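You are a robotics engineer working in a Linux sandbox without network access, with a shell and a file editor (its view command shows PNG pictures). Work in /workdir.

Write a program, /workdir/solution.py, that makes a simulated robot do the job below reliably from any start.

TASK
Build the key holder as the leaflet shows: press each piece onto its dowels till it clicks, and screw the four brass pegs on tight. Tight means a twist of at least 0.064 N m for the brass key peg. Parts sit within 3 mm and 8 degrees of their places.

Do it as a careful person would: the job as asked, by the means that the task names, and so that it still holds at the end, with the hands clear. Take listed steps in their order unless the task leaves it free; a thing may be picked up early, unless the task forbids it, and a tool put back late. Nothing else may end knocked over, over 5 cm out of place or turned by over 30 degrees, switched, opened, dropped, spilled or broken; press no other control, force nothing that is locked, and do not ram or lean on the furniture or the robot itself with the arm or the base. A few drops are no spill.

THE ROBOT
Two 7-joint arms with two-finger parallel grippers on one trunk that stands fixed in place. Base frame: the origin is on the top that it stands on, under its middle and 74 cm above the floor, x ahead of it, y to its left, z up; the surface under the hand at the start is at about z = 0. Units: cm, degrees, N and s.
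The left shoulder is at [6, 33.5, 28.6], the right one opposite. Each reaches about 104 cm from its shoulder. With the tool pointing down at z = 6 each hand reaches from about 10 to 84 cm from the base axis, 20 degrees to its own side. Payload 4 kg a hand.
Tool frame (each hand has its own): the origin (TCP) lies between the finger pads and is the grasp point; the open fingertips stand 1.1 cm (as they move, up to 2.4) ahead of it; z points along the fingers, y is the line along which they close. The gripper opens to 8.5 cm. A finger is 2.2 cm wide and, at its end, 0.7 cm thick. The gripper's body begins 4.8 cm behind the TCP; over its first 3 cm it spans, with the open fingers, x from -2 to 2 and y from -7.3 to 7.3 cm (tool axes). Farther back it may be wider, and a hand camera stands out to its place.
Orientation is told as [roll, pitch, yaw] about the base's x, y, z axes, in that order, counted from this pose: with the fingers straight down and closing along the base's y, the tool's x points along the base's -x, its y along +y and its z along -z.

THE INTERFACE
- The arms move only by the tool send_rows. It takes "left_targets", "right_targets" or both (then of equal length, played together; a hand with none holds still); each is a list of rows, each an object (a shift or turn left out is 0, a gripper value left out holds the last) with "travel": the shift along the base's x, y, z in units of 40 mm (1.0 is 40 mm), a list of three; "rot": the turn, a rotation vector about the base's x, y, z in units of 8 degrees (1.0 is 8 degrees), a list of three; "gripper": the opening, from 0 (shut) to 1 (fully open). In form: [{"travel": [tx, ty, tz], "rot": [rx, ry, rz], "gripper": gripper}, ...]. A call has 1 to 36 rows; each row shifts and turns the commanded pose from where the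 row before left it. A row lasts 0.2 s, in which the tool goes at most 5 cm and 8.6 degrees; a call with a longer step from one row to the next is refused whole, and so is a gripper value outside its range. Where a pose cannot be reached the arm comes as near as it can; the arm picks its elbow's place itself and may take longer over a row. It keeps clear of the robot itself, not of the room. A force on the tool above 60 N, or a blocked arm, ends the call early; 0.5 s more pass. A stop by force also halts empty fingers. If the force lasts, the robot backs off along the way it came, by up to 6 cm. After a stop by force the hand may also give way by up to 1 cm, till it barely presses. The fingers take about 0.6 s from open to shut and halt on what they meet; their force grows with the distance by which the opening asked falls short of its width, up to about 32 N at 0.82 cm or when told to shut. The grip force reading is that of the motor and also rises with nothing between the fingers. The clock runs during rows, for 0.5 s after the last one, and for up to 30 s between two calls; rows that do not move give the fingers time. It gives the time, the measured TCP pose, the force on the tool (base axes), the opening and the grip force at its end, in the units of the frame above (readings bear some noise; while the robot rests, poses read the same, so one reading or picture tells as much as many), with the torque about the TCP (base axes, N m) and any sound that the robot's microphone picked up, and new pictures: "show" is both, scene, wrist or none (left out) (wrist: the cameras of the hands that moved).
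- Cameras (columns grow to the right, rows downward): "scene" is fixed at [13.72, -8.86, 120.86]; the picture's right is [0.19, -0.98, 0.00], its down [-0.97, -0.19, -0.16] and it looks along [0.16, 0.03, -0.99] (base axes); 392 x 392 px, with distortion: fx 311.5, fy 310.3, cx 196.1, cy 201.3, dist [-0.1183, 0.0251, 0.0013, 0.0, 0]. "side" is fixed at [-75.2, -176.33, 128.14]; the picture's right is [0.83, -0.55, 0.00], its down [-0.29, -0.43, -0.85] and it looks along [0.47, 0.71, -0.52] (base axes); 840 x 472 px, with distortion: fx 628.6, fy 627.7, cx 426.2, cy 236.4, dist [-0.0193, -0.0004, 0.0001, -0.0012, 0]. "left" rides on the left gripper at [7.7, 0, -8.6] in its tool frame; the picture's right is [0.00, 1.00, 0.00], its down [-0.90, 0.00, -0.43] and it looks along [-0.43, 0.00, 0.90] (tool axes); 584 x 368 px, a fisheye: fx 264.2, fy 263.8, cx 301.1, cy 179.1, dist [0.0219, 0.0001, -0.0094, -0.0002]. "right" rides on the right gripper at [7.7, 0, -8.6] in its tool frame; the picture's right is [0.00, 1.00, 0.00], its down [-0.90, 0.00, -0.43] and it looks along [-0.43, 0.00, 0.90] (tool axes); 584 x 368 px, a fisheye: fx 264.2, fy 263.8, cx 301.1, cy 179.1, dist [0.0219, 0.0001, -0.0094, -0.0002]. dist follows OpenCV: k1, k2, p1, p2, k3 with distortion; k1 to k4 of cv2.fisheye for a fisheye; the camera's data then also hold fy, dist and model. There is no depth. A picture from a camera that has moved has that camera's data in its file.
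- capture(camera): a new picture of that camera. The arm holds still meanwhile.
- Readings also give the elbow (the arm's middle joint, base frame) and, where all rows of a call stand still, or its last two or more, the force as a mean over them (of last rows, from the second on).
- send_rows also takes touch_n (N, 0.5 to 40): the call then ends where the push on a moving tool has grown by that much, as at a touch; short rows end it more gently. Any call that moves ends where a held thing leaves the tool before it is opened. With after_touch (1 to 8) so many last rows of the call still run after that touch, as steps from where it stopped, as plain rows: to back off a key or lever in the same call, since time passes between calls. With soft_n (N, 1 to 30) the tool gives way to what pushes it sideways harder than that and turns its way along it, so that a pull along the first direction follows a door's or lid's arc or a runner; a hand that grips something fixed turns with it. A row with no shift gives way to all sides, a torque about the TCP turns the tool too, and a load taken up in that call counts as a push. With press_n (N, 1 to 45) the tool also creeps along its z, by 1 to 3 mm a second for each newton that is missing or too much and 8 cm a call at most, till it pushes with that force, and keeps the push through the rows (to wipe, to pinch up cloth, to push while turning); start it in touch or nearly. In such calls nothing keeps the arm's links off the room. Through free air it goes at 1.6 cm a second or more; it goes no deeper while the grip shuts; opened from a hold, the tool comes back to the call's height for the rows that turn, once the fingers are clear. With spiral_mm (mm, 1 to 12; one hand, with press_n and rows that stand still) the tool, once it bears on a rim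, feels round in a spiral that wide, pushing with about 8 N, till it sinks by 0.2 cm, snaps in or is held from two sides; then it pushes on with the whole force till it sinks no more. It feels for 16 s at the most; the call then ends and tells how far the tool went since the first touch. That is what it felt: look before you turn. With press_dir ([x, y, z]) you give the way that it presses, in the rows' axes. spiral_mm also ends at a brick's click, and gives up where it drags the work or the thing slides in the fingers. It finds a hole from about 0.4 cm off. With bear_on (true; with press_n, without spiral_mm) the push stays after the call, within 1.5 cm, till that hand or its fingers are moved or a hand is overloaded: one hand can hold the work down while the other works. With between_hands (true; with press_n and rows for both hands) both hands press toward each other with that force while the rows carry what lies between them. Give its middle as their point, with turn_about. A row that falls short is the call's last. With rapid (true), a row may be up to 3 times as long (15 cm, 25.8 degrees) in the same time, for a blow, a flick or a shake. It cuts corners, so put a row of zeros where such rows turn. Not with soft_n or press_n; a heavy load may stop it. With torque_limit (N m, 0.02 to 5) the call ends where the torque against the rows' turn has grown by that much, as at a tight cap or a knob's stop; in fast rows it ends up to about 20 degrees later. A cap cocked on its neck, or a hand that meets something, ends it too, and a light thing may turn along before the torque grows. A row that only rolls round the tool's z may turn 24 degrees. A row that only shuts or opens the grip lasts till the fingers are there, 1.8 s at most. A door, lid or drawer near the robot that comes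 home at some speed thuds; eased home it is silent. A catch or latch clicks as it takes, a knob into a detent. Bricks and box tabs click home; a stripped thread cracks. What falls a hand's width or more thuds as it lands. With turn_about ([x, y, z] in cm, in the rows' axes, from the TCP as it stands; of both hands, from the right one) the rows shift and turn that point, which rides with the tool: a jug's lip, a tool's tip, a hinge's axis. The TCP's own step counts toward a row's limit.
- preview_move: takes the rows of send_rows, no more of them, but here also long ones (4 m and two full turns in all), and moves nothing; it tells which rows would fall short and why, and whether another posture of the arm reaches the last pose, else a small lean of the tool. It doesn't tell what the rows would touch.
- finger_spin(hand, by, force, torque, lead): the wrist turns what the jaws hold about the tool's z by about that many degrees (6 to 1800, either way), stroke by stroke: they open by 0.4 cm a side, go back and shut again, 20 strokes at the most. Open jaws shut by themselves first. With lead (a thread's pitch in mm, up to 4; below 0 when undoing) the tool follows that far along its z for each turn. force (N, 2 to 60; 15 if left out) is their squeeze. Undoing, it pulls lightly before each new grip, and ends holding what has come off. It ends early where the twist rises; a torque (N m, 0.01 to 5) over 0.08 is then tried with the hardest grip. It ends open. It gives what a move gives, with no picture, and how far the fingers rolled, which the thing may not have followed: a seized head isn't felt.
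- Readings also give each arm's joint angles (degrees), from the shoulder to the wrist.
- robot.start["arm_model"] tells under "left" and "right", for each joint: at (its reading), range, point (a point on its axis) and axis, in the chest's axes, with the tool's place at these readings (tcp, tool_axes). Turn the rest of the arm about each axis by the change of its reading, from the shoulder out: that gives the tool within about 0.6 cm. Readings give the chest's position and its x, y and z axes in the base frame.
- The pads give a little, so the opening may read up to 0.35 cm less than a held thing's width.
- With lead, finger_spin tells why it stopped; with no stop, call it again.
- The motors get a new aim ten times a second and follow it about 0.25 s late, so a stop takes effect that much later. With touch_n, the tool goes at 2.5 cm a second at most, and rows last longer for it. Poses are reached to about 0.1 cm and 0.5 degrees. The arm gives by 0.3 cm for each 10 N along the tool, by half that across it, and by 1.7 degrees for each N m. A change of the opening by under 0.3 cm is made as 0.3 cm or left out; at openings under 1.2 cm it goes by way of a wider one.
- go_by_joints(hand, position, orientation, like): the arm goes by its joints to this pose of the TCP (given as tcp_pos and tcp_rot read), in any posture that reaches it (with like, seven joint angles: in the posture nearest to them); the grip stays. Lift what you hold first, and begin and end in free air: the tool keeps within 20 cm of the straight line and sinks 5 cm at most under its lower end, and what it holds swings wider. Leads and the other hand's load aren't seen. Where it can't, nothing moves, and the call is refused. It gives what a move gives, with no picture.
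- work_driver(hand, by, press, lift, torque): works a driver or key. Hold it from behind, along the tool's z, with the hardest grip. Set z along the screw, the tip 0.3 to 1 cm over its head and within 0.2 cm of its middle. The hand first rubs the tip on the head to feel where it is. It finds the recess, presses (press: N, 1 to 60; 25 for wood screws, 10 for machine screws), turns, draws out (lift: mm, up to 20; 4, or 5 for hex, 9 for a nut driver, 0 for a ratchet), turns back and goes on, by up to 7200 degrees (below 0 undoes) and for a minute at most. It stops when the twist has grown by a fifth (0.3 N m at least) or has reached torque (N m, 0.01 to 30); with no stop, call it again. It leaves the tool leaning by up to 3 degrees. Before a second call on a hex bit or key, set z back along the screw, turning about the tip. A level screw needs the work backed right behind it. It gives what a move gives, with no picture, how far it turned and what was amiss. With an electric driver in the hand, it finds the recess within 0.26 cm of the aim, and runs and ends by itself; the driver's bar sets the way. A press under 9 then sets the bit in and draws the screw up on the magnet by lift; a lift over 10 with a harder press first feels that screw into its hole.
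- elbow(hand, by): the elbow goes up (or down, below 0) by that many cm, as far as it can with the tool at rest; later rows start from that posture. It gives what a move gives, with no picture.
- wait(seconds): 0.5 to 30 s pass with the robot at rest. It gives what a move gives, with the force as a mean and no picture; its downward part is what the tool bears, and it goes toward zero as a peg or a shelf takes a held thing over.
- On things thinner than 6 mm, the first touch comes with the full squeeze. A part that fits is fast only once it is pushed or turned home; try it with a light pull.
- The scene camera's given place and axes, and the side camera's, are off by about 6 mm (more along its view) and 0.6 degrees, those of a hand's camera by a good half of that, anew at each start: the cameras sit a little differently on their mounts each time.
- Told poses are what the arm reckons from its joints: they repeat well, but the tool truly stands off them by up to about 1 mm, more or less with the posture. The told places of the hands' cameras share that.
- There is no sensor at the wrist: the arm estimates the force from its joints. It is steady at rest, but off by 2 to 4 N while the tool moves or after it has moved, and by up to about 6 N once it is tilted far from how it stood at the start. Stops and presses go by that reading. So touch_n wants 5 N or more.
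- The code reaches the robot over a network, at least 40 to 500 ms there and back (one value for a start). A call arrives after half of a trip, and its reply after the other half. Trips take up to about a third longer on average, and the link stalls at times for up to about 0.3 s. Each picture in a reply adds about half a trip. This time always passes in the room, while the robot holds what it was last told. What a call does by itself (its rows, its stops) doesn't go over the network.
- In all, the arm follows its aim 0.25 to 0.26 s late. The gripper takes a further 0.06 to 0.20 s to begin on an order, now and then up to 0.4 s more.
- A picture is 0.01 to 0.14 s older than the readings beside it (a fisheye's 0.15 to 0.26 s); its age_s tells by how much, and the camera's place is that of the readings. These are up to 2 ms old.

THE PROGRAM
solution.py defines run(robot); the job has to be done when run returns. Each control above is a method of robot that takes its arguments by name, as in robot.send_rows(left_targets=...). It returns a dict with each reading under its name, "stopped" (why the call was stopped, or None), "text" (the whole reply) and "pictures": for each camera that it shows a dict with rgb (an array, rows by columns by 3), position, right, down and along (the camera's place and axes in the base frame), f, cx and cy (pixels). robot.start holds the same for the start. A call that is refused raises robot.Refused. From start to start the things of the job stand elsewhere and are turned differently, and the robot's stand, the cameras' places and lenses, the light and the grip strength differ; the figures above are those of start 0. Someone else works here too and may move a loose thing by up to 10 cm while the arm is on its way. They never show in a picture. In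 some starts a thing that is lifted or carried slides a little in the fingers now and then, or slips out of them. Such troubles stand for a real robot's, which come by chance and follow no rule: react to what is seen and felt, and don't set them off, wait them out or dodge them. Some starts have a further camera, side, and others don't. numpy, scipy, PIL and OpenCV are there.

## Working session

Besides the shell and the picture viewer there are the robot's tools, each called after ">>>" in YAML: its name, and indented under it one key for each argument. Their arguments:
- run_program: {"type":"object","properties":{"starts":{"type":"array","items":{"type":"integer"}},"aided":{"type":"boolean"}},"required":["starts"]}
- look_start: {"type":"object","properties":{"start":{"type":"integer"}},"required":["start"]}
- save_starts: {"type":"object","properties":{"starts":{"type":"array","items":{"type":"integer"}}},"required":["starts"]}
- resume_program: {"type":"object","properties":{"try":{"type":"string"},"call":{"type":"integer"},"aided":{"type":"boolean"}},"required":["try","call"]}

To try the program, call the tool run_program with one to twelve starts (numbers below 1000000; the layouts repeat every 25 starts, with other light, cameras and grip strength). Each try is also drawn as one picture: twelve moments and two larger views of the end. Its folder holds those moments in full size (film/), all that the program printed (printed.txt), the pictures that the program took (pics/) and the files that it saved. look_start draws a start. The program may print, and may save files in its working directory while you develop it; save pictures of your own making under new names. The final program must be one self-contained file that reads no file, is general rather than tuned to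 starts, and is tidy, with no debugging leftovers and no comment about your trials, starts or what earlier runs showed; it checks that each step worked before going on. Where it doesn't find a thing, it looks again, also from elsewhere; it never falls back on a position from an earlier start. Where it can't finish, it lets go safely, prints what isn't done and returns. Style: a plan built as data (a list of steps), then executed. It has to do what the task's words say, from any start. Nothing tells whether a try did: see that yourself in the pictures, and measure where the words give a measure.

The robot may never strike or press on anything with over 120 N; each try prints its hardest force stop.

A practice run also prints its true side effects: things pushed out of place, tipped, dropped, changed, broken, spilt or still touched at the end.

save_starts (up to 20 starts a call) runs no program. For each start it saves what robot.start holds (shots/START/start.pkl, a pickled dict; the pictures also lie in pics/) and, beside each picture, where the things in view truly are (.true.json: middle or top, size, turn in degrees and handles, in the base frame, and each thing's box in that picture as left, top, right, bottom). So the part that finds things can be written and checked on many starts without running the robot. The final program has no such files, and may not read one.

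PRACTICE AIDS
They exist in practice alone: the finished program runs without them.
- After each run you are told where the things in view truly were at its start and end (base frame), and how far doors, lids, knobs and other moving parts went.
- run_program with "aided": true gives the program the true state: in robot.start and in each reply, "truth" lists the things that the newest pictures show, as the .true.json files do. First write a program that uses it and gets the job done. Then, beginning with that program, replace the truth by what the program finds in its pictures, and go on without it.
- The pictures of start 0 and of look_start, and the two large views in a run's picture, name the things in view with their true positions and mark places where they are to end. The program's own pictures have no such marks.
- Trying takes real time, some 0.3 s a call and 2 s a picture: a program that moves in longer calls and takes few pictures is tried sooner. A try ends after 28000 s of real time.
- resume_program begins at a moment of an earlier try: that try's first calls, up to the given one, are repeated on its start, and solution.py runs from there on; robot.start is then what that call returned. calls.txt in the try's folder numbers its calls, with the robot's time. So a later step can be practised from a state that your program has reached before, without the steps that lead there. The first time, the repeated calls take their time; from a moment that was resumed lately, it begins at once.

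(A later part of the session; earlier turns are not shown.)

```bash
cd /workdir; sed -n 200,330p src/f_bench.py; cat src/g_plan.py
```

```text
    bench.walls = [Hull(apply(bench.board, box(xs, ys, (0, 100)))) for xs, ys in sides]
    pose, clarity = find_leaflet(views, bench.board)
    if clarity > 0.25:
        width, length = LEAFLET_SIZE
        top = apply(turn(x=LEAFLET_LEAN), (0, length + 1, 0))
        section = [(-1, 0), (top[1] - 1, top[2]), (top[1] + 1, top[2]), (LEAFLET_DEPTH, 0)]
        bench.furniture["leaflet"] = Hull(apply(pose, [(x, y, z) for x in (-width / 2 - 1, width / 2 + 1) for y, z in section]))


def fit_board(bench, view, z):
    """The board's pose in a picture whose camera may be off by this height."""
    rough = find_board([view], shift(z=z) @ bench.board)[0]
    outline = refine(view, [(BOARD, np.eye(4))], rough, (0.5, 0.5, 0.3, 0.3, 0.3, 1), windows=(5, 4, 3, 2, 1.5))
    return refine(view, bench.landmarks(), outline.pose, (0.3, 0.3, 0.3, 1, 1, 1))


def calibrate(bench, hand):
    """Finds how the hand's camera truly sits, and the board's exact pose, from three sides."""
    sights = []
    for twists, z in (((90, 70, 110), 15), ((180, 160, 200), 15), ((270, 290, 250), 15), ((135, 120), 20), ((225, 240), 20)):
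        view = bench.look_from(hand, bench.above(hand, apply(bench.board, (0, 6, 0)), z, twists))
        if view:
            fit = max((fit_board(bench, view, z) for z in np.linspace(-1.8, 1.8, 5)), key=lambda fit: fit.support)
            if fit.support > 0.6:
                sights.append((view, fit))
        if len(sights) == 3:
            break
    else:
        raise Impasse(f"the {hand.name} camera does not make out the board")

    def unpack(values):
        return nudged(np.eye(4), values[:6]), nudged(bench.board, np.r_[values[6:8], 0, 0, 0, values[8]])

    def misses(values):
        mount, board = unpack(values)
        return np.concatenate([values[:6] / 0.5, *(
            np.linalg.solve(np.linalg.cholesky(fit.spread + 0.03 ** 2 * np.eye(6)),
                            difference(view.told @ mount @ inverse(view.pose) @ fit.pose, board)) for view, fit in sights)])

    hand.mount, hand.board = unpack(least_squares(misses, np.zeros(9)).x)
    bench.board = hand.board
    for view, _ in sights:
        view.pose = view.told @ hand.mount
    return [view for view, _ in sights]


def sweep(bench, around=None):
    """Pictures of the table top, one after the other, till all of it has been seen."""
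    cells = apply(bench.board, raised(grid(*(np.arange(low + 4, high - 3, 4.0) for low, high in zip(*bench.table))), 1.0))
    hulls = [*bench.furniture.values(), *(Hull(hand.body()[0]) for hand in bench.hands)]
    cells = cells[[clearance(cell[None], hulls) > 0.5 for cell in cells]]
    worth = np.ones(len(cells)) if around is None else 1 / (0.05 + (np.linalg.norm(cells - around, axis=1) / 25) ** 2)
    stations = []
    for hand in bench.hands:
        poses = [hand.from_polar(hand.side * bearing, radius, min(24, radius - 14), twist)
                 for bearing, radius, twist in grid(range(-90, 91, 15), (30, 38, 48, 58), (90, 180, 270))]
        for pose in bench.easiest(hand, poses, 2.0):
            x, y, z = (apply(inverse(pose), cells) - CAMERA).T
            if bench.strain(hand, pose) < 2:
                stations.append((hand, pose, (x > -0.55 * z) & (x < 0.17 * z) & (np.abs(y) < 0.85 * z)))
    last = None
    while stations:
        gains = [worth[shown].sum() * (1.5 if hand is last else 1) for hand, _, shown in stations]
        last, pose, shown = stations.pop(int(np.argmax(gains)))
        if np.count_nonzero(worth[shown]) < 4:
            return
        view = bench.look_from(last, [pose])
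        if view:
            worth[view.shows(view.project(cells), bench.bare_top(view, 47))] = 0
            yield view


def survey(bench):
    """Finds the parts, and takes note of whatever else stands on the table."""
    views = [(view, bench.bare_top(view)) for view in sweep(bench)]
    kinds = list(dict.fromkeys(step.kind for step in PLAN))
    bench.parts = choose([part for view, mask in views for part in detect(view, kinds, mask)])
    for view, mask in views:
        for part in bench.parts:
            mask &= ~view.hidden_by(part.corners, 0.7)
        for patch in patches(mask & (np.linalg.norm(view.tints[..., 1:], axis=2) > 0.5)):
            (x, y), sides, _ = cv2.minAreaRect(view.on_level(patch, 4)[:, :2].astype(np.float32))
            if min(sides) > 4.5:
                bench.furniture[round(x / 8), round(y / 8)] = Hull(drum(5.5, 0, 10, x, y))


def finds(bench, kind):
    """Lists of what may be a missing part: first where it was lost, then all over the table, at last any way up."""
    lost, views = bench.lost.get(kind), []
    point = lost.pose[:3, 3] * (1, 1, 0) if lost else None
    hands = sorted(bench.hands, key=lambda hand: distance(hand.pose, lost.pose)) if lost else ()
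    close = (bench.look_from(hand, bench.above(hand, point, 16, range(60, 301, 30))) for hand in hands)
    for view in filter(None, chain(close, sweep(bench, point))):
        bench.blank(view, kind)
        mask = bench.bare_top(view)
        views.append((view, mask))
        found = detect(view, [kind], mask)
        if lost and lost.fallen and len(views) < 5 and view.shows(view.project(point)):
            found.append(fit_fallen(view, kind, lost.place, 9, mask, bench.ground()))
        yield found
    cells = apply(bench.board, raised(grid(*(np.arange(low + 8, high, 15.0) for low, high in zip(*bench.table))), 1.5))
    for cell in sorted(cells, key=lambda cell: math.dist(cell, bench.board[:3, 3] if point is None else point)):
        view, mask = min(views, key=lambda entry: math.dist(entry[0].eye, cell) + 100 * (not entry[0].shows(entry[0].project(cell))))
        if math.dist(view.eye, cell) < 50:
            yield [fit_fallen(view, kind, shift(*cell) @ turn(z=heading(lost.pose[:3, 0]) if lost else 0), 9, mask, bench.ground())]


def search(bench, kind):
    """Looks for a missing part till one is found."""
    known = len(bench.parts)
    for _ in range(2):
        for found in finds(bench, kind):
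            for part in found:
                part.score *= 0.8 ** sum(kind is other.kind and distance(part.pose, other.pose) < 2 for other in bench.doubted)
                part.fallen |= kind in bench.lost and bench.lost[kind].fallen
            bench.parts = choose([part for part in found if part.score > SURE], bench.parts)
            if len(bench.parts) > known:
                return
        bench.doubted.clear()
    raise Impasse(f"the {kind.name} is not to be seen")


# ---------------------------------------------------------------------------------------------
# Choosing a grip, and where to take a part with it
# ---------------------------------------------------------------------------------------------

SLACK = 0.6                         # by how much the fingers open to let go among neighbours
LEANS = (0, 12, -12, 22, -22, 32, -32, 42, 52)


@dataclass(eq=False)
class Move:
    """One hand takes a part as it rests, and brings it to the target."""
    hand: Hand
    grip: np.ndarray                # the tool's pose in the part's frame
    width: float
    opening: float
    cost: float
    aim: str = None                 # "fit", "set down" or "hand over"
    target: np.ndarray = None
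    swing: int = 0                  # how far the hand can turn clockwise at the target


def pinch(part, centre, yaw, lean, low):
    """The tool's pose and opening for a grip round this point, with the fingertips at the height low.

    A lean above zero tips the hand away from its camera.
    """
    frame = shift(*centre) @ turn(z=yaw)
    outline = apply(inverse(frame) @ part.pose, part.kind.solid.edges[:, :3])
    across = outline[(np.abs(outline[:, 0]) < 1.15) & (outline[:, 2] > low - centre[2]), 1]
    width = np.ptp(across)
    sine, cosine, rise = abs(math.sin(math.radians(lean))), math.cos(math.radians(lean)), max(0.3, centre[2] - low)
    wide = min(rise * cosine / max(sine, 1e-6), (2.2 - rise * sine) / cosine)
    side = -1 if lean < 0 else 1
    corner = shift(side * (wide - rise * sine / cosine) / 2, (across.min() + across.max()) / 2, low - centre[2])
    return frame @ corner @ DOWN @ turn(y=lean) @ shift(1.1 * side, 0, -fingertip(width)), width


def holds(part, spare):
    """The middle, the yaw and the drawback of each way to hold a part; spare ones don't serve to fit it."""
    kind, pose, size = part.kind, part.pose, part.kind.solid.size
    flat = abs(pose[2, 2]) > 0.5
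    if kind is PEG and not flat:
        return [(apply(pose, (0, 0, 0.85)), heading(pose[:3, 2]), 0)]
    ways = [(apply(pose, (x, y, 0)), heading(pose[:3, 0]) + angle, 0.3 * abs(x)) for x, y, angle in kind.holds if flat]
    if spare and not (flat and kind.round):
        for along, across in permutations(np.argsort(np.abs(pose[2, :3]))[:2]):
            reach = min(3.1, size[along] / 2 - 1.1)
            ways += [(pose[:3, 3] + offset * pose[:3, along], heading(pose[:3, along]), 1.2 * flat + 0.2 * abs(offset))
                     for offset in ((0, -reach, reach) if reach > 1.5 else (0,)) if size[across] < 7]
    return ways


def grips(part, leans, lows=None, spare=True):
    """Ways to grip a part: the tool's pose in its frame, the width and the drawback."""
    rest = part.settled if part.askew else part
    if lows is None:
        lows = max(0.25, rest.pose[2, 3] - 0.9) + np.array((0, 0.3, 0.6) if part.askew else (0,))
    for (centre, yaw, drawback), flip, lean, low in product(holds(rest, spare), (0, 180), leans, lows):
        pose, width = pinch(rest, centre, yaw + flip, lean, low)
        bite = rest.corners[:, 2].max() - low
        unseen = max(0, apply(inverse(pose), rest.corners)[:, 0].max() - CAMERA[0] - 1.5)
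        yield inverse(rest.pose) @ pose, width, drawback + unseen + 3 * max(0, 1.2 - bite) + 0.3 * abs(bite - 1.5)


def tipped(part, grip):
    """The part as it rests after a quarter turn about the line of the fingers."""
    pose = part.settled.pose
    return Part(part.kind, turn(*90 * (pose @ grip)[:3, 1]) @ pose).settled


def tipping_grips(part):
    """Grips that tip a part toward upright, with the fingers clear of the table before and after."""
    for grip, width, drawback in grips(part, (-20, -26, -32)):
        after = tipped(part, grip).pose
        if after[2, 2] > part.settled.pose[2, 2] + 0.7 and after[2, 3] < 2.5:
            lowest = apply(after @ grip, (-1.1, 0, fingertip(width)))[2], apply(after @ grip, (1.1, 0, fingertip(width)))[2]
            yield inverse(after) @ shift(z=max(0, 0.3 - min(lowest))) @ after @ grip, width, drawback


def taking_over(kind, grip):
    """The other hand's grip on a long part, toward its other end and a quarter turn farther round, and its width."""
    along, across, toward = np.round(grip[:3, :3].T)
    outward, inward = -along * np.sign(along @ grip[:3, 3]), across * (-1 if across[2] > 0 else 1)
    depth, width = np.abs([inward, toward]) @ kind.solid.size
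    other = shift(*2.3 * outward + (min(2.0, depth - 0.3) - depth / 2 - fingertip(width)) * inward)
    other[:3, :3] = np.c_[outward, np.cross(inward, outward), inward]
    return other, width


class Planner:
    """Finds the next move for a part on the way to its place."""

    def __init__(self, bench, part, step):
        self.bench, self.part, self.step = bench, part, step
        self.hulls = {hand: bench.obstacles(hand, part, parked=True) + bench.pins for hand in bench.hands}
        self.known = {}

    def cost(self, hand, pose, opening, room, extra=()):
        """How awkward and how tight it is to come down to a pose; infinite without this much room."""
        key = (hand, opening, room, len(extra), np.round(pose, 2).tobytes())
            cost = self.bench.strain(hand, pose)
            if cost < math.inf:
                cost = max(cost, self.bench.strain(hand, shift(z=CRUISE) @ pose) - 1)
                points = apply(pose, hand_shape(opening))
                gap = clearance(points, self.hulls[hand])
                free = gap >= room and points[:, 2].min() > 0.15 and clearance(points, extra) > 0.1
                free = free and all(clearance(points + (0, 0, z), self.hulls[hand]) >= room for z in (3, CRUISE))
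                cost += 3 * sum(other is hand and alike(pose, shunned) for other, shunned in self.bench.shunned)
                cost = cost + max(0, 2 - gap / (2 * room)) if free else math.inf
            self.known[key] = cost

    def picks(self, part, ways):
        """The ways to take a part with these grips, the best first. A hand that is there already is preferred."""
        moves, itself = [], [Hull(part.corners)]
        for (grip, width, drawback), hand in product(ways, self.bench.hands):
            pose = part.pose @ grip
            cost, margin = min((self.cost(hand, pose, width + margin, 0.3, itself) + 2.2 - margin, margin) for margin in (2.2, 1.1))
            if cost < math.inf:
                moves.append(Move(hand, grip, width, width + margin, cost + drawback - 2 * (part is self.part and alike(pose, hand.pose))))
        return sorted(moves, key=lambda move: move.cost)

    def fittings(self, part):
        """Moves that take a standing part straight to its place.

        The hand needs room to swing there: to screw a peg on, or to try the window the other way round.
        """
        kind, pitch = part.kind, part.kind.period or 15
        lows = [1.9] if kind is PEG else np.arange(max(0.35, kind.height - 2.25), kind.height - 0.6, 0.3)
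        seats = [self.bench.board @ self.step.seat @ turn(z=-angle) for angle in range(0, 360, pitch)]
        moves = []
        for move in self.picks(part, grips(part, [0], lows, spare=False)):
            costs = [self.cost(move.hand, seat @ move.grip, move.width + SLACK + 0.4 * (kind is PEG), 0.12) for seat in seats]
            for swing, drawback in {WINDOW: [(90, 0)], PEG: [(120, 0), (60, 2), (30, 4)]}.get(kind, [(0, 0)]):
                worst = np.max([np.roll(costs, -count) for count in range(swing // pitch + 1)], axis=0)
                if worst.min() < math.inf:
                    moves.append(replace(move, aim="fit", cost=move.cost + worst.min() + drawback, target=seats[worst.argmin()], swing=swing))
        return sorted(moves, key=lambda move: move.cost)

    @cached_property
    def spots(self):
        """Free places on the table from which the part can be fitted, each with its drawback."""
        bench, seat = self.bench, self.bench.board @ self.step.seat
        cells = apply(bench.board, raised(grid(*(np.arange(low + 10, high - 9, 3.0) for low, high in zip(*bench.table))), 0.6))
        fitters = [hand for hand in bench.hands if 25.5 < hand.polar(seat)[1] < 71]
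        spots = []
        for cell in cells:
            stretch = min(abs(math.dist(cell[:2], hand.shoulder[:2]) - 44) for hand in fitters or bench.hands)
            gap = clearance(cell[None], self.hulls[bench.hands[0]], 9.0)
            if stretch < 20 and gap > 3.5:
                cramped = 0.15 * max(0, stretch - 8) + 0.4 * (9 - gap) + 0.25 * max(0, 16 - cell[0])
                spots.append((0.03 * math.dist(cell, self.part.pose[:3, 3]) + cramped, cell[:2]))
        spread = []
        for cost, spot in sorted(spots, key=lambda entry: entry[0]):
            if all(math.dist(spot, other) > 7 for _, other in spread):
                spread.append((cost, spot))
        return spread[:24]

    def settings(self, move, rest):
        """Ways to set the gripped part down so that it rests like this one, the best first."""
        level = shift(*-rest.pose[:2, 3]) @ rest.pose
        options = [(drawback, shift(*spot) @ turn(z=yaw) @ level) for drawback, spot in self.spots for yaw in range(0, 360, 30)]
        rated = [(drawback + self.bench.strain(move.hand, target @ move.grip), drawback, target) for drawback, target in options]
        for strain, drawback, target in sorted(rated, key=lambda entry: entry[0]):
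            if strain < math.inf and clearance(apply(target, rest.kind.solid.edges[:, :3]), self.hulls[move.hand], 3.0) > 2.2:
                cost = self.cost(move.hand, target @ move.grip, move.width + 1.6, 0.5)
                if cost < math.inf:
                    yield replace(move, aim="set down", cost=move.cost + drawback + cost, target=target)

    def showings(self, giver, grip):
        """The poses in which a long part can be held out to the other hand, the best first."""
        kind, taker = self.part.kind, self.bench.other(giver)
        other, width = taking_over(kind, grip)
        slant = levelled(np.eye(4), -unit(grip[:3, 2] + other[:3, 2]))
        poses = [shift(x, y, 10.5) @ turn(z=yaw) @ slant for x, y, yaw in grid(range(20, 51, 6), range(-20, 21, 10), range(0, 360, 20))]
        rated = [(self.bench.strain(giver, pose @ grip) + self.bench.strain(taker, pose @ other), pose) for pose in poses]
        for strain, pose in sorted(rated, key=lambda entry: entry[0]):
            if strain < math.inf and clearance(apply(pose, kind.solid.edges[:, :3]), self.hulls[giver]) >= 2:
                stances = [(hand, pose @ hold @ shift(z=z)) for hand, hold in ((giver, grip), (taker, other)) for z in (0, -5)]
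                if all(self.bench.strain(hand, stance) < math.inf and
                       clearance(apply(stance, hand_shape(width + 3)), self.hulls[hand]) >= 2 for hand, stance in stances):
                    yield pose

    def raisings(self, part):
        """Moves that bring a part a quarter turn nearer to upright; long ones go from hand to hand for that."""
        if part.kind.solid.size.max() > 8 and part.settled.pose[2, 3] < 3:
            for move in self.picks(part, grips(part, [0])):
                if move.grip[:3, 3] @ move.grip[:3, 0] > 3 and all(
                        next(self.showings(move.hand, turn(y=angle) @ move.grip), None) is not None for angle in (0, 180)):
                    yield replace(move, aim="hand over")
        else:
            for move in self.picks(part, tipping_grips(part)):
                settings = islice(self.settings(move, tipped(part, move.grip)), 12)
                yield from islice((each for each in settings if next(self.advances(Part(part.kind, each.target)), None)), 2)

    def advances(self, part):
        return self.raisings(part) if not part.upright else iter(() if part.askew else self.fittings(part))

    def moves(self):
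        """The possible next moves, the best first: on toward the place, or else to where that is easier."""
        part = self.part
        direct = list(islice(self.advances(part), 4))
        bearable = 5.5 if part.upright else 13
        yield from (move for move in direct if move.cost < bearable)
        awkward = [(move.cost, move) for move in direct if move.cost >= bearable]
        rest = part.settled if part.askew else part
        shifts = [shifting for move in self.picks(part, grips(part, LEANS))[:5] for shifting in islice(self.settings(move, rest), 8)]
        for shifting in sorted(shifts, key=lambda move: move.cost):
            following = next(self.advances(Part(part.kind, shifting.target)), None)
            if following and following.cost + 2 < min((move.cost for move in direct), default=math.inf):
                if following.cost < bearable:
                    yield shifting
                else:
                    awkward.append((following.cost + 2 + shifting.cost / 4, shifting))
        yield from (move for _, move in sorted(awkward, key=lambda entry: entry[0]))
```

```bash
cd /workdir; cat src/h_take.py src/i_fit.py src/j_run.py
```

```text
# ---------------------------------------------------------------------------------------------
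# Taking a part, setting it down and handing it over
# ---------------------------------------------------------------------------------------------

def mesh_angle(view, pose):
    """By how much the sieve's wires are turned from the pose's axes."""
    points = grid(*[np.linspace(-1.3, 1.3, 45)] * 2)
    lightness = sample(view.tints[..., 0], view.project(apply(pose, raised(points, SIEVE.height / 2)))[None])[0]
    window = np.maximum(0, 1 - (points ** 2).sum(axis=1) / 1.3 ** 2)
    ripple = window * (lightness - np.average(lightness, weights=window))
    waves = circle(2 * math.pi / MESH_PITCH, corners=360)[:180]
    power = np.abs(np.exp(1j * waves @ points.T) @ ripple) ** 2
    return wrap((power[:90] + power[90:]).argmax(), 90)


def upside_down(view, part):
    """Whether the picture shows holes in the face taken for the part's top, or none in its underside."""
    kind, facing = part.kind, unit(apply(inverse(part.pose), view.eye))[2]

    def lightness(points, percent):
        pixels = view.project(apply(part.pose, raised(points, math.copysign(kind.height / 2, facing))))
        return np.percentile(sample(view.tints[..., 0], pixels), percent) if view.shows(pixels).all() else math.nan

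    holes = kind.holes + [(y, x) for x, y in kind.holes if kind is WINDOW]
    darker = np.array([lightness(circle(0.12, *hole, 8), 50) - lightness(circle(0.55, *hole, 16), 15) for hole in holes])
    return abs(facing) > 0.4 and np.isfinite(darker).any() and (darker < -0.2).any() == (facing > 0)


def examine(bench, view, part):
    """What a close picture shows of a part: at its place as it should rest, or else any way up, or else round about."""
    kind, mask = part.kind, bench.bare_top(view)
    seen = fit_part(view, kind, part.place, 1.5, mask)
    if part.fallen or seen.score < SURE:
        odd = fit_fallen(view, kind, part.place, 2.5, mask, bench.ground())
        seen = surest([seen, replace(odd, score=odd.score - 0.08), *detect(view, [kind], mask)])
    seen.fallen |= part.fallen
    if seen.fallen and kind is not PEG:
        if seen.pose[:3, 2] @ part.pose[:3, 2] < 0:
            seen.pose = seen.pose @ turn(y=180)
        if upside_down(view, seen):
            seen.pose = seen.pose @ turn(y=180)
    if seen.fallen and seen.upright and not seen.askew:
        seen = fit_part(view, kind, seen.place, 0.6, mask)
    if kind is SIEVE and not seen.fallen:
        seen.pose = spun(seen.pose, mesh_angle(view, seen.pose))
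    return seen


def sight(bench, hand, part):
    """Takes a close look at a loose part, and gives it as it is now, or None if it has gone."""
    view = bench.look(hand)
    bench.lose(part)
    bench.blank(view, part.kind)
    seen = examine(bench, view, part)
    if seen.score < 0.3 or distance(seen.pose, part.pose) > 3:
        print(f"The {part.kind.name} is not where it was.")
        bench.doubted.append(part)
    if seen.score < 0.3:
        return None
    bench.parts.append(seen)
    return seen


def approach(bench, step):
    """Brings a hand over a part for this step; gives the part, and a move that a close look bears out."""
    seen = None
    for _ in range(8):
        if not bench.loose(step.kind):
            search(bench, step.kind)
        parts = sorted(bench.loose(step.kind), key=lambda part: (
            part is not bench.parts[-1], not part.upright, distance(part.pose, bench.board @ step.seat)))
        for part, move in ((part, move) for part in parts for move in islice(Planner(bench, part, step).moves(), 8)):
            lookout = move.hand.over(part.pose @ move.grip)
            if part is seen and alike(lookout, move.hand.pose):
                return part, move
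            with suppress(NoWay):
                bench.go(move.hand, lookout, move.opening)
                break
            bench.shunned.append((move.hand, lookout))
        else:
            bench.lose(parts[0])
            bench.doubted.append(parts[0])
            raise Setback(f"no hand can get at the {step.kind.name}")
        seen = sight(bench, move.hand, part)
    raise Setback(f"the {step.kind.name} is not to be made out")


def close_on(hand, part, grip, width):
    """Shuts the fingers, which centre the part between them and square it."""
    pose = part.pose
    hand.grip(0)
    if hand.width < 0.5 or abs(hand.width - width + 0.05) > (1.0 if part.fallen else 0.35):
        hand.release(max(1.0, width + 1 - hand.width))
        part.fallen = True
        raise Setback(f"the fingers did not get the {part.kind.name} as meant")
    hand.holding = part
    hand.held = nudged(inverse(grip), difference(inverse(hand.pose) @ pose, inverse(grip)) * (1, 0, 1, 0, 1, 0))


def take(part, move):
    hand, pose = move.hand, part.pose @ move.grip
    hand.move(hand.over(pose), opening=move.opening, rest=3)
    if hand.move(pose, 1.0, touch_n=8)["stopped"]:
        raise Setback(f"the fingers met something by the {part.kind.name}")
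    hand.settle(pose, 0.08, 0.6)
    close_on(hand, part, move.grip, move.width)


def set_down(bench, hand, target):
    part, pose = hand.holding, target @ inverse(hand.held)
    bench.go(hand, hand.over(pose))
    early = hand.move(shift(z=0.9) @ pose, 1.0, touch_n=8)["stopped"]
    if early and not part.fallen:
        part.fallen = True
        raise Setback(f"something is in the way of the {part.kind.name}")
    if early or not hand.move(shift(z=-0.8) @ pose, 0.15, touch_n=5)["stopped"]:
        part.fallen = True
    hand.release(1.6)
    part.pose = target
    hand.rise()


def put_away(bench, hand, step):
    """Sets the held part down on a free spot, on the side that is farthest from the hand."""
    part = hand.holding
    rest = Part(part.kind, DOWN @ hand.held).settled
    moves = islice(Planner(bench, part, step).settings(Move(hand, inverse(hand.held), hand.width, 0, 0), rest), 16)
    for move in sorted(moves, key=lambda move: move.cost):
        with suppress(NoWay):
            bench.shunned.append((hand, move.target @ move.grip))
            return set_down(bench, hand, move.target)
    raise Setback(f"there is no room to set the {part.kind.name} down")


def hand_over(bench, part, step, giver):
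    """The other hand takes a long part a quarter turn farther round, and sets it down."""
    taker = bench.other(giver)
    for _ in range(2):
        grip, width = taking_over(part.kind, inverse(giver.held))
        for pose in islice(Planner(bench, part, step).showings(giver, inverse(giver.held)), 6):
            with suppress(NoWay):
                bench.go(giver, pose @ inverse(giver.held))
                bench.travel(taker, part.pose @ grip @ shift(z=-5), width + 3)
                break
        else:
            raise Setback("the hands cannot meet")
        view = bench.look(taker)
        fit = refit(view, part, giver.pose[:3, :3])
        if fit.support > 0.4:
            part.pose = fit.pose
        if not upside_down(view, part):
            break
        giver.held = giver.held @ turn(y=180)
    else:
        raise Setback(f"the {part.kind.name} shows holes on both sides")
    pose = part.pose @ grip
    taker.move(pose @ shift(z=-4))
    if taker.move(pose, 1.0, touch_n=8)["stopped"]:
        taker.move(pose @ shift(z=-5))
        raise Setback(f"the fingers met the {part.kind.name} too early")
    taker.settle(pose, 0.08, 0.6)
    close_on(taker, part, grip, width)
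    giver.release(2.0)
    giver.move(giver.pose @ shift(z=-5), 1.5)
    part.pose = taker.pose @ taker.held
    put_away(bench, taker, step)


# ---------------------------------------------------------------------------------------------
# Fitting a part
# ---------------------------------------------------------------------------------------------

def find_seat(bench, hand, view, seat):
    """Where the picture shows a seat, going by the board, its pins and the fitted parts."""
    bodies = [(solid, inverse(seat) @ bench.board @ pose) for solid, pose in bench.landmarks()]
    blockers = [(part.kind.solid, part.pose) for part in bench.parts if part.pose[2, 3] > BOARD_TOP + 0.5]
    return refine(view, bodies, hand.board @ inverse(bench.board) @ seat, (0.15, 0.15, 0.04, 0.3, 0.3, 0.4),
                  blockers=blockers, windows=(4, 3, 2, 1.5, 1, 0.8))


def line_up(bench, hand, seat):
    """The tool's pose that puts the held part on its seat, from a picture of both."""
    view, part, axes = bench.look(hand), hand.holding, hand.pose[:3, :3]
    free = refit(view, part, axes)
    starts = [part.pose, shifted_in_picture(view, part.pose, view.project(free.pose[:3, 3]) - view.project(part.pose[:3, 3]))]
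    steady = max((refine(view, [(part.kind.solid, np.eye(4))], pose, (0.2, 0.12, 0, 0, 0, 1), axes, windows=WIDE) for pose in starts),
                 key=lambda fit: fit.support)
    slid = free.support > steady.support + 0.15 and np.abs(difference(free.pose, steady.pose) / (0.3, 0.3, 0.3, 3, 3, 3)).max() > 1
    part.pose = free.pose if slid else steady.pose
    hand.held = inverse(hand.pose) @ part.pose
    if slid or steady.support < 0.3:
        raise Setback(f"the {part.kind.name} does not sit in the fingers as it was taken")
    found = find_seat(bench, hand, view, seat)
    if found.support < 0.35:
        raise Setback("the board is not to be made out")
    return found.pose @ inverse(hand.held)


def lower(bench, hand, seat):
    """Lines the held part up and lowers it till it bears; gives the tool's height at the seat."""
    solid = hand.holding.kind.solid
    beside = [part.corners[:, 2].max() for part in bench.parts
              if part.step and clearance(apply(seat, solid.edges[:, :3]), [Hull(part.corners)]) < 0.5]
    above = shift(z=max([BOARD_TOP + DOWEL_HEIGHT, *beside]) - BOARD_TOP + 0.4)
    pose = above @ hand.board @ inverse(bench.board) @ seat @ inverse(hand.held)
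    if not alike(hand.pose, pose):
        bench.go(hand, hand.over(pose))
    if hand.move(shift(z=0.6) @ pose, 1.0, touch_n=8)["stopped"]:
        raise Setback("the way down to the board is not free")
    hand.move(pose, 0.5, touch_n=8, rest=2)
    for _ in range(3):
        goal = line_up(bench, hand, seat)
        miss = difference(above @ goal, hand.pose)
        hand.settle(above @ goal)
        if np.linalg.norm(miss[:3]) < 0.4 and np.linalg.norm(miss[3:]) < 2:
            break
    close = shift(z=DOWEL_HEIGHT + 0.2) @ goal
    if not hand.move(close, 0.4, touch_n=6)["stopped"]:
        hand.settle(close)
        hand.move(shift(z=-0.2) @ goal, 0.1, touch_n=6)
    return goal[2, 3]


def comes_off(bench, hand):
    """Pulls lightly at the held part. The board lies loose in its frame: if it comes along, it is put back."""
    pose, part, before = hand.pose, hand.holding, bench.look(hand)
    before.free &= ~before.hidden_by(part.corners, 0.7)
    points = raised(part.pose[:2, 3] + grid(*[np.arange(-7, 7, 0.1)] * 2), BOARD_TOP - 0.01)
    points = points[BOARD.contains(apply(inverse(bench.board), points)) & before.shows(before.project(points))]
    if not hand.move(shift(z=0.7) @ pose, 0.2, touch_n=10, rest=2)["stopped"]:
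        after = bench.look(hand)
        points = points[after.shows(after.project(points))][None]
        stayed, followed = (np.abs(sample(after.image, view.project(points)) - sample(before.image, before.project(points))).mean()
                            for view in (after, before))
        if stayed < followed:
            return True
    hand.move(pose, 0.2, touch_n=8)
    return False


def engage(bench, hand, seat, force):
    """Feels for the pins with the held part; says whether it has gone onto them."""
    level, clicks = lower(bench, hand, seat), bench.link.clicks

    def on_pins():
        return bench.link.clicks > clicks or hand.pose[2, 3] < level + DOWEL_HEIGHT - 0.25

    for _ in range(3):
        outcome = hand.play([{}] * 4, press_n=force, **({} if on_pins() else {"spiral_mm": 2.5}))["stopped"]
        if on_pins():
            return True
        if "sank" not in (outcome or ""):
            break
    if not comes_off(bench, hand):
        return True
    hand.rise()
    return False


def push_home(bench, hand, step):
    """Presses on the part's top with the shut fingers, till it clicks."""
    clicks = bench.link.clicks
    hand.grip(0)
    for (x, y), force in [((0, 0), 32), *((hole, 44) for hole in step.kind.holes)]:
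        pose = hand.pose
        pose[:3, 3] = apply(hand.board @ step.seat, (x, y, step.kind.height / 2 + fingertip(0)))
        hand.move(hand.over(pose))
        hand.move(shift(z=1.4) @ pose, 1.0, touch_n=8)
        hand.move(shift(z=-0.3) @ pose, 0.2, touch_n=6)
        hand.play([{}] * 8, press_n=force)
        hand.rise()
        if bench.link.clicks > clicks:
            return


def press_on(bench, move, step):
    """Presses the held piece onto its dowels till it clicks. If no click is heard, a light pull tells whether it is fast."""
    hand, part, clicks = move.hand, move.hand.holding, bench.link.clicks
    if not any(engage(bench, hand, seat, 14) for seat in (move.target, spun(move.target, -move.swing))):
        part.fallen = True
        raise Setback(f"the {step.kind.name} does not find its dowels")
    if bench.link.clicks == clicks:
        hand.play([{}] * 6, press_n=20)
    part.pose[2, 3] = move.target[2, 3]
    hand.release(SLACK)
    hand.rise()
    if bench.link.clicks == clicks:
        push_home(bench, hand, step)
    if bench.link.clicks == clicks:
        part.fallen = True
        take(part, replace(move, opening=move.width + SLACK))
        if comes_off(bench, hand):
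            raise Setback(f"the {step.kind.name} does not click home")
        hand.release(SLACK)
        hand.rise()


def screw_on(bench, move, step):
    """Screws the held peg onto its stud till it is tight."""
    hand, part = move.hand, move.hand.holding
    if not any(engage(bench, hand, move.target, 8) for _ in range(2)):
        raise Setback("the peg does not find its stud")
    start, rolled, stops = hand.pose, 0, 0
    start[:2, 3] = part.pose[:2, 3]
    hand.holding, part.fallen = None, True
    while rolled < 1800:
        reply = bench.link.call("finger_spin", hand=hand.name, by=move.swing, force=20, torque=0.12, lead=1.0)
        rolled += reply["fingers rolled"]
        tight = "twist" in (reply["stopped"] or "")
        stops += bool(reply["stopped"])
        if tight and rolled > 900 or stops > 2:
            break
        hand.move(shift(z=-min(rolled, 1080) / 3600) @ start, swing=8.5)
    hand.rise()
    if not tight:
        raise Setback("the peg does not come tight")


def shows_seated(bench, hand, view, step):
    """Whether the picture shows the step's part on its seat."""
    seat = find_seat(bench, hand, view, bench.board @ step.seat).pose
    blockers = [(part.kind.solid, part.pose) for part in bench.parts if part.step and part.step is not step]
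    fit = refine(view, [(step.kind.solid, np.eye(4))], seat, (0.2, 0.2, 0, 0, 0, 3), blockers=blockers)
    return fit.support > 0.35 and np.abs(difference(fit.pose, seat) / (0.3, 0.3, 0.3, 8, 8, 8)).max() < 1


def attach(bench, move, step):
    """Fits the held part, and checks from above, and if need be from other sides, that it sits on its seat."""
    hand, part = move.hand, move.hand.holding
    (screw_on if step.kind is PEG else press_on)(bench, move, step)
    part.pose, part.step = bench.board @ step.seat, step
    others = (bench.look_from(hand, bench.above(hand, part.pose[:3, 3], 12, (twist, twist + 30))) for twist in (75, 165, 255))
    if not any(shows_seated(bench, hand, view, step) for view in filter(None, chain([bench.look(hand)], others))):
        part.step, part.fallen = None, True
        raise Setback(f"the {step.kind.name} does not sit on its seat")


# ---------------------------------------------------------------------------------------------
# Carrying out the plan
# ---------------------------------------------------------------------------------------------

ATTEMPTS = 30


def advance(bench, step):
    """Makes one move with a part for this step; says whether the part is now fitted."""
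    part, move = approach(bench, step)
    poses = [pose @ move.grip for pose in (part.pose, move.target) if pose is not None]
    try:
        take(part, move)
        if distance(part.pose, bench.board @ step.seat) < 0.7 and part.upright and not comes_off(bench, move.hand):
            print(f"The {step.kind.name} is fast on its seat already.")
            part.pose, part.step = bench.board @ step.seat, step
            move.hand.release(SLACK)
        elif move.aim == "hand over":
            hand_over(bench, part, step, move.hand)
        elif move.aim == "set down":
            set_down(bench, move.hand, move.target)
        else:
            attach(bench, move, step)
    except Setback:
        bench.shunned += [(move.hand, pose) for pose in poses]
        raise
    return part.step is not None


def recover(bench, step):
    """Leaves both hands empty and clear of the work."""
    for hand in bench.hands:
        if hand.holding and hand.width < 0.5:
            hand.holding.fallen = True
            bench.lose(hand.holding)
            hand.holding = None
        hand.rise()
        if hand.holding:
            put_away(bench, hand, step)


def carry_out(bench, step):
    bench.shunned.clear()
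    for _ in range(ATTEMPTS):
        try:
            recover(bench, step)
            if advance(bench, step):
                return
        except Setback as setback:
            print(f"Trying again, as {setback}.")
    raise Impasse(f"the {step.kind.name} could not be fitted")


def stand_clear(bench, step):
    """Sets down what is still held, and takes both hands away from the work."""
    for _ in range(3):
        with suppress(Setback):
            recover(bench, step)
            for hand in bench.hands:
                bench.make_way(hand, apply(bench.board, raised(BOARD.outline)))
            return


def run(robot):
    bench, left = Bench(robot), list(PLAN)
    try:
        get_bearings(bench)
        survey(bench)
        for step in PLAN:
            carry_out(bench, step)
            left.remove(step)
    except (Impasse, Setback) as reason:
        print(f"Stopping, as {reason}.")
    if bench.table is not None:
        stand_clear(bench, (left or PLAN)[0])
    print("Not done: " + ", ".join(step.kind.name for step in left) + "." if left else "The key holder is built.")
```

```bash
cd /workdir; cat dev/x_log.py; cat dev/n.sh; cat dev/show.py; cat dev/runlib.py; dev/n.sh 017_start0 1590 1700 200
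```

```text
import pickle, time, os
np.set_printoptions(precision=2, suppress=True, linewidth=170)
LOG = []; CALLS = []; TAG = ['']; NOTES = []; STATE = {}
_call = Link.call
def _snap():
    b = STATE.get('bench')
    if b is None or b.board is None: return None
    return dict(board=b.board.copy(), parts=[(p.kind.name, p.pose.copy(), PLAN.index(p.step) if p.step else None) for p in b.parts],
                hands=[(h.mount, b.parts.index(h.holding) if h.holding in b.parts else None, h.held) for h in b.hands])
def _logged(self, control, **a):
    r = _call(self, control, **a)
    CALLS.append((TAG[0], control, a, {k: v for k, v in r.items() if k not in ('pictures', 'truth')}))
    if control == 'capture':
        LOG.append((TAG[0], r['pictures'][a['camera']], {**{k: v for k, v in self.reading.items() if k != 'pictures'}, 'truth': r.get('truth'), 'camera': a['camera'], 'state': _snap(), 'call': len(CALLS)}))
    if control == 'preview_move' and 'every row is in reach' not in r['text']: note('PREVIEW', r['text'][:200].replace('\n', ' '))
    for n in ('left', 'right'):
        q = r.get(n + '_joint angles')
        if q and (q[5] < 0 or q[1] < 3 or abs(q[4]) > 125 or abs(q[2]) > 125) and STATE.get('flip' + n, -99) < len(CALLS) - 40: STATE['flip' + n] = len(CALLS); note('FLIP', n, np.round(q))
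    if r.get('heard'): note('HEARD', r['heard'])
    return r
Link.call = _logged
def note(*a):
    b = STATE.get('bench')
    NOTES.append('%4.0f c%d p%d ' % (b.link.reading['time'] if b else 0, len(CALLS), len(LOG)) + ' '.join(str(x) for x in a))
_print = print
def print(*a):
    note('PRINT', *a); STATE['prints'] = STATE.get('prints', 0) + 1
    if STATE['prints'] < 9 or a[0][:3] in ('Sto', 'Not') or 'built' in a[0]: _print('t%.0f' % STATE['bench'].link.reading['time'], *[str(x)[:110] for x in a])
def save():
    pickle.dump(LOG, open('log.pkl', 'wb')); pickle.dump(CALLS, open('calls.pkl', 'wb')); open('notes.txt', 'w').write('\n'.join(NOTES) + '\n')
    b = STATE['bench']
    if b.table is not None: pickle.dump(dict(board=b.board, table=b.table, walls=[w.corners for w in b.walls], boards=[h.board for h in b.hands], mounts=[h.mount for h in b.hands], furniture={k: h.corners for k, h in b.furniture.items()}), open('bench.pkl', 'wb'))
_init = Bench.__init__
def _binit(self, robot):
    _init(self, robot); STATE['bench'] = self
Bench.__init__ = _binit
def hook(name, before=None, after=None):
    f = globals()[name]
    def g(*a, **k):
        old = TAG[0]; TAG[0] = name
        pre = before(*a, **k) if before else None
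        try: r = f(*a, **k)
        finally: TAG[0] = old
        if after: after(r, pre, *a, **k)
        return r
    globals()[name] = g
def _desc(part, m):
    a = m.hand.polar(part.pose @ m.grip); s = '%s %s %s at %s r%.0f t%.0f l%.0f w%.2f' % (part.kind.name, m.aim, m.hand.name, part.pose[:3, 3], a[1], a[3], np.linalg.norm(a[4:]), m.width)
    if m.target is not None: s += ' -> %s t%.0f' % (m.target[:3, 3], m.hand.polar(m.target @ m.grip)[3])
    return s + ' c%.1f' % m.cost
hook('get_bearings', after=lambda r, p, b: note('board', b.board[:2, 3], heading(b.board[:3, 0]), b.table, [difference(h.mount, np.eye(4)) for h in b.hands]))
hook('survey', after=lambda r, p, b: note('survey', len(b.parts), [k for k in b.furniture], ['%s %.2f' % (x.kind.name[:4], x.score) for x in b.parts if x.score < 0.6]))
hook('search', before=lambda b, k: note('search', k.name), after=lambda r, p0, b, k: note('  found', '%.2f' % b.parts[-1].score, b.parts[-1].pose[:3, 3], round(angle_between(b.parts[-1].pose[:3, 2], UP))))
hook('sight', before=lambda b, h, p: p.pose, after=lambda r, p0, b, h, p: note('  sight', p.kind.name, r and ('%.2f' % r.score, (r.pose - p0)[:3, 3], 'FALLEN tilt %.0f' % angle_between(r.pose[:3, 2], UP) if r.fallen else '')))
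hook('take', before=lambda p, m: note('take', _desc(p, m)), after=lambda r, p0, p, m: note('  grip w%.2f F%.0f' % (m.hand.width, m.hand.read('gripper_force'))))
hook('set_down', after=lambda r, p0, b, h, t: note('  set down'))
hook('hand_over')
hook('upside_down', after=lambda r, p0, v, p: note('  holes', r))
hook('line_up', before=lambda b, h, s: (h.held, h.pose), after=lambda r, p0, b, h, s: note('  line_up held', difference(h.held, p0[0]), 'miss', np.r_[p0[1][:3, :3].T @ difference(r, p0[1])[:3], p0[1][:3, :3].T @ difference(r, p0[1])[3:]]))
hook('lower', after=lambda r, p0, b, h, s: note('  lower h%.2f' % (h.pose[2, 3] - r), 'F', h.read('force')))
hook('engage', after=lambda r, p0, b, h, s, f: note('  engage', r))
hook('comes_off', after=lambda r, p0, *a: note('  comes_off', r))
hook('push_home', before=lambda *a: note('  push_home'))
hook('screw_on', before=lambda *a: len(CALLS), after=lambda r, p0, b, m, s: note('  screwed', r, sum(c[3].get('fingers rolled', 0) for c in CALLS[p0:]), [c[3]['stopped'][:30] for c in CALLS[p0:] if c[1] == 'finger_spin' and c[3]['stopped']]))
hook('shows_seated', after=lambda r, p0, b, h, v, s: note('  seated', r, FITS[-1]))
FITS = []
_refine = refine
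def refine(view, bodies, pose, *a, **k):
    f = _refine(view, bodies, pose, *a, **k)
    if TAG[0] in ('line_up', 'shows_seated', 'hand_over'): FITS.append('%.2f/%.2f %s' % (f.support, f.seen, difference(f.pose, pose)))
    return f
_line_up = line_up
def line_up(b, h, s):
    n = len(FITS)
    try: return _line_up(b, h, s)
    finally: note('    fits', [x[:9] for x in FITS[n:]])
_play = Hand.play
def _lplay(self, rows, **o):
    p0 = self.pose; r = _play(self, rows, **o)
    if 'press_n' in o: note('  press', o, 'went', p0[:3, :3].T @ difference(self.pose, p0)[:3], '%.2f' % difference(self.pose, p0)[5], 'F', self.read('force'), (r['stopped'] or '')[28:130].split('; the comm')[0].replace('it sank and bears again, or is held from two sides', 'SANK'))
    return r
Hand.play = _lplay
_run = run
def run(robot):
    try:
        _run(robot)
        b = STATE['bench']; b.look(); T = LOG[-1][2].get('truth')
        if T:
            bad = []
            for s in PLAN:
                seat = b.board @ s.seat
                t = min([t for t in T if t['name'].split()[-1] == s.kind.name.split()[-1]], key=lambda t: math.dist(t['centre'], seat[:3, 3]), default=None)
                if t is None: bad.append(s.kind.name + ' unseen'); continue
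                e = np.array(t['centre']) - seat[:3, 3]; yaw = wrap(t['yaw'] - heading(seat[:3, 0]) + 13.5 * (s.kind is ROOF), s.kind.period) if s.kind.period else 0
                if np.abs(e / (0.3, 0.3, 0.06)).max() > 1 or abs(yaw) > 5 or t.get('tilt', 0) > 2: bad.append('%s %s %.0f' % (s.kind.name, e, yaw))
            note('CHECK', bad or 'all good'); _print('CHECK', bad[:4] or 'all good')
    finally: save()
#!/bin/bash
# n.sh RUN from to : compact notes
grep -v "fits \[\|HEARD snap\|  grip w\|  set down\|engage True" /workdir/runs/$1/notes.txt | awk -v a=$2 -v b=$3 '$1>=a && $1<=b' | sed 's/array(//g; s/  */ /g' | cut -c1-${4:-150}
from runlib import *
run=sys.argv[1]; b,L,view=load2(run); ims=[]; idx=[int(x) for x in sys.argv[3:]]; mode=sys.argv[2]
for i in idx:
    v=view(i); h=v.hand
    if mode=='raw': ims.append(overlay(v,[],sc=1 if len(idx)>4 else 1.4)); continue
    if mode=='all': ims.append(overlay(v,[(p.kind.solid,p.pose) for p in b.parts if np.linalg.norm(p.pose[:3,3]-v.eye)<45],sc=1 if len(idx)>4 else 1.4)); continue
    if h.holding: P=h.pose@h.held; k=h.holding.kind
    else:
        p=min(b.parts,key=lambda p:distance(p.pose,h.pose)); P=p.pose; k=p.kind
    r=int(v.scale(P[:3,3])*(min(k.solid.size.max(),8)*0.5+1.2)); sc=200/r
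    if mode=='fit':
        f=refine(v,[(k.solid,np.eye(4))],P,(.15,.15,.01,.1,.1,1),h.pose[:3,:3],windows=(4,3,2,1.5,1,.8)); P=f.pose; print(i,k.name,f.support)
    ims.append(overlay(v,[] if mode=='crop' else [(k.solid,P)],sc=sc,crop=(P[:3,3],r)))
mont(ims,{'raw':2 if len(idx)<5 else 3,'all':2 if len(idx)<5 else 3}.get(mode,4),1.0,labels=idx)
from lib import *
KINDS=list({s.kind.name:s.kind for s in PLAN}.values())
def kind_of(t):
    n=t['name']
    return [k for k in KINDS if k.name.split()[-1]==n.split()[-1]][0]
def true_pose(t):
    k=kind_of(t); x,y,z=t['centre']; P=shift(x,y,0)@turn(z=t['yaw'])
    if k is PEG and z<1.3: return P@shift(z=0.95)@turn(y=-88)
    if k in (LEDGE,SHELF,ROOF) and z<0.9: return P@shift(z=0.7)@turn(x=90)
    return P@shift(z=k.height/2+(1.2 if z>k.height/2+0.6 else 0))@turn(z=13.5 if k is ROOF else 0)
class Replay:
    class Refused(Exception): pass
    def __init__(s,n): s.start=pickle.load(open(f'../shots/{n%25}/start.pkl','rb'))
    def capture(s,camera): return {'pictures':{camera:s.pic}}
def load(run):
    L=pickle.load(open(f'../runs/{run}/log.pkl','rb')); r=Replay(int(run.split('start')[1])); b=Bench(r)
    if os.path.exists(f'../runs/{run}/bench.pkl'):
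        d=pickle.load(open(f'../runs/{run}/bench.pkl','rb')); b.board=d['board']; b.table=d['table']; b.furniture={k:Hull(c) for k,c in d['furniture'].items()}
        if b.furniture.pop('board',None): b.furniture.update({("board", index): Hull(apply(b.board, corners)) for index, corners in enumerate([BOARD.corners, *BATTENS])})
        for h,m in zip(b.hands,d['mounts']): h.mount=m; h.board=b.board
        b.walls=[Hull(c) for c in d.get('walls',[])]
    def view(i):
        l=L[i]; r.pic=l[1]; b.link.reading=l[2]; h={x.name:x for x in b.hands}.get(l[2]['camera']); v=b.look(h); v.hand=h; v.tag=l[0]; v.truth=l[2].get('truth'); return v
    return b,L,view
def all_truth(L,sel=None):
    th={}
    for l in L:
        for t in l[2].get('truth') or []: th[(t['name'],tuple(t['centre']))]=t
    return list(th.values())
def table_mask(b,v):
    for n,h in b.furniture.items(): 
        if n!='board': v.cover(h.corners)
    xy=apply(inverse(b.board),v.on_level(v.pixels,0))[...,:2]
    m=(v.free>0)&((xy>b.table[0]+1)&(xy<b.table[1]-1)).all(axis=2)&(np.linalg.norm(v.on_level(v.pixels,0)-v.eye,axis=2)<52)
    m=m.astype(np.uint8); v.cover(b.furniture['board'].corners,0,m); return m
KIND={k.name:k for k in KINDS}
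def load2(run):
    b,L,view0=load(run)
    def view(i):
        st=L[i][2]['state']
        if st:
            b.parts=[Part(KIND[n],P,1.0,PLAN[k] if k is not None else None) for n,P,k in st['parts']]
            for h,(m,hi,held) in zip(b.hands,st['hands']): h.holding=b.parts[hi] if hi is not None else None; h.held=held
        return view0(i)
    return b,L,view
1604 c751 p87 sight cheese ('0.86', [0. , 0.06, 0. ]), '')
1604 c751 p87 take cheese fit right at [ 38.65 -49.95 0.9 ] r37 t183 l0 w2.60 -> [36.82 5.78 2.1 ] t231 c-1.1
1618 c756 p87 PRINT Trying again, as the cheese slipped out of the fingers.
1618 c756 p87 search cheese
1621 c759 p88 found 0.74 [ 43.61 -28.79 1.3 ] 21
1629 c762 p89 holes False
1629 c762 p89 sight cheese ('0.54', [-0.07, -0.05, -0.07]), 'FALLEN tilt 15')
1629 c762 p89 take cheese set down right at [ 43.53 -28.83 1.23] r38 t205 l4 w2.60 -> [ 44.6 -29. 0.9] t114 c-0.7
1659 c776 p90 holes False
1659 c776 p90 sight cheese ('0.51', [0.14, 0.26, 0. ]), '')
1659 c776 p90 take cheese fit right at [ 44.74 -28.74 0.9 ] r39 t116 l0 w2.60 -> [36.82 5.78 2.1 ] t51 c0.9
1678 c784 p91 line_up held [-0.5 -0.02 0. -0. -0. 0. ] miss [ 0.46 -0.06 2.95 0.03 -0.19 -0.02]
1682 c789 p92 PRINT Trying again, as the cheese does not sit in the fingers as it was taken.
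1683 c790 p92 PRINT Trying again, as there is no room to set the cheese down.
1683 c790 p92 PRINT Trying again, as there is no room to set the cheese down.
1683 c790 p92 PRINT Trying again, as there is no room to set the cheese down.
1683 c790 p92 PRINT Trying again, as there is no room to set the cheese down.
1683 c790 p92 PRINT Trying again, as there is no room to set the cheese down.
1683 c790 p92 PRINT Trying again, as there is no room to set the cheese down.
1683 c790 p92 PRINT Trying again, as there is no room to set the cheese down.
1683 c790 p92 PRINT Trying again, as there is no room to set the cheese down.
1683 c790 p92 PRINT Trying again, as there is no room to set the cheese down.
1683 c790 p92 PRINT Trying again, as there is no room to set the cheese down.
1683 c790 p92 PRINT Trying again, as there is no room to set the cheese down.
1683 c790 p92 PRINT Trying again, as there is no room to set the cheese down.
1683 c790 p92 PRINT Trying again, as there is no room to set the cheese down.
1683 c790 p92 PRINT Trying again, as there is no room to set the cheese down.
1683 c790 p92 PRINT Trying again, as there is no room to set the cheese down.
1683 c790 p92 PRINT Trying again, as there is no room to set the cheese down.
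1683 c790 p92 PRINT Trying again, as there is no room to set the cheese down.
1683 c790 p92 PRINT Trying again, as there is no room to set the cheese down.
1683 c790 p92 PRINT Trying again, as there is no room to set the cheese down.
1683 c790 p92 PRINT Trying again, as there is no room to set the cheese down.
1683 c790 p92 PRINT Trying again, as there is no room to set the cheese down.
1683 c790 p92 PRINT Trying again, as there is no room to set the cheese down.
1683 c790 p92 PRINT Trying again, as there is no room to set the cheese down.
1683 c790 p92 PRINT Trying again, as there is no room to set the cheese down.
1683 c790 p92 PRINT Trying again, as there is no room to set the cheese down.
1683 c790 p92 PRINT Trying again, as there is no room to set the cheese down.
1683 c790 p92 PRINT Stopping, as the cheese could not be fitted.
1683 c790 p92 PRINT Not done: cheese.
1683 c791 p93 CHECK ['cheese [-0.52 -0.08 5.7 ] 0']
```

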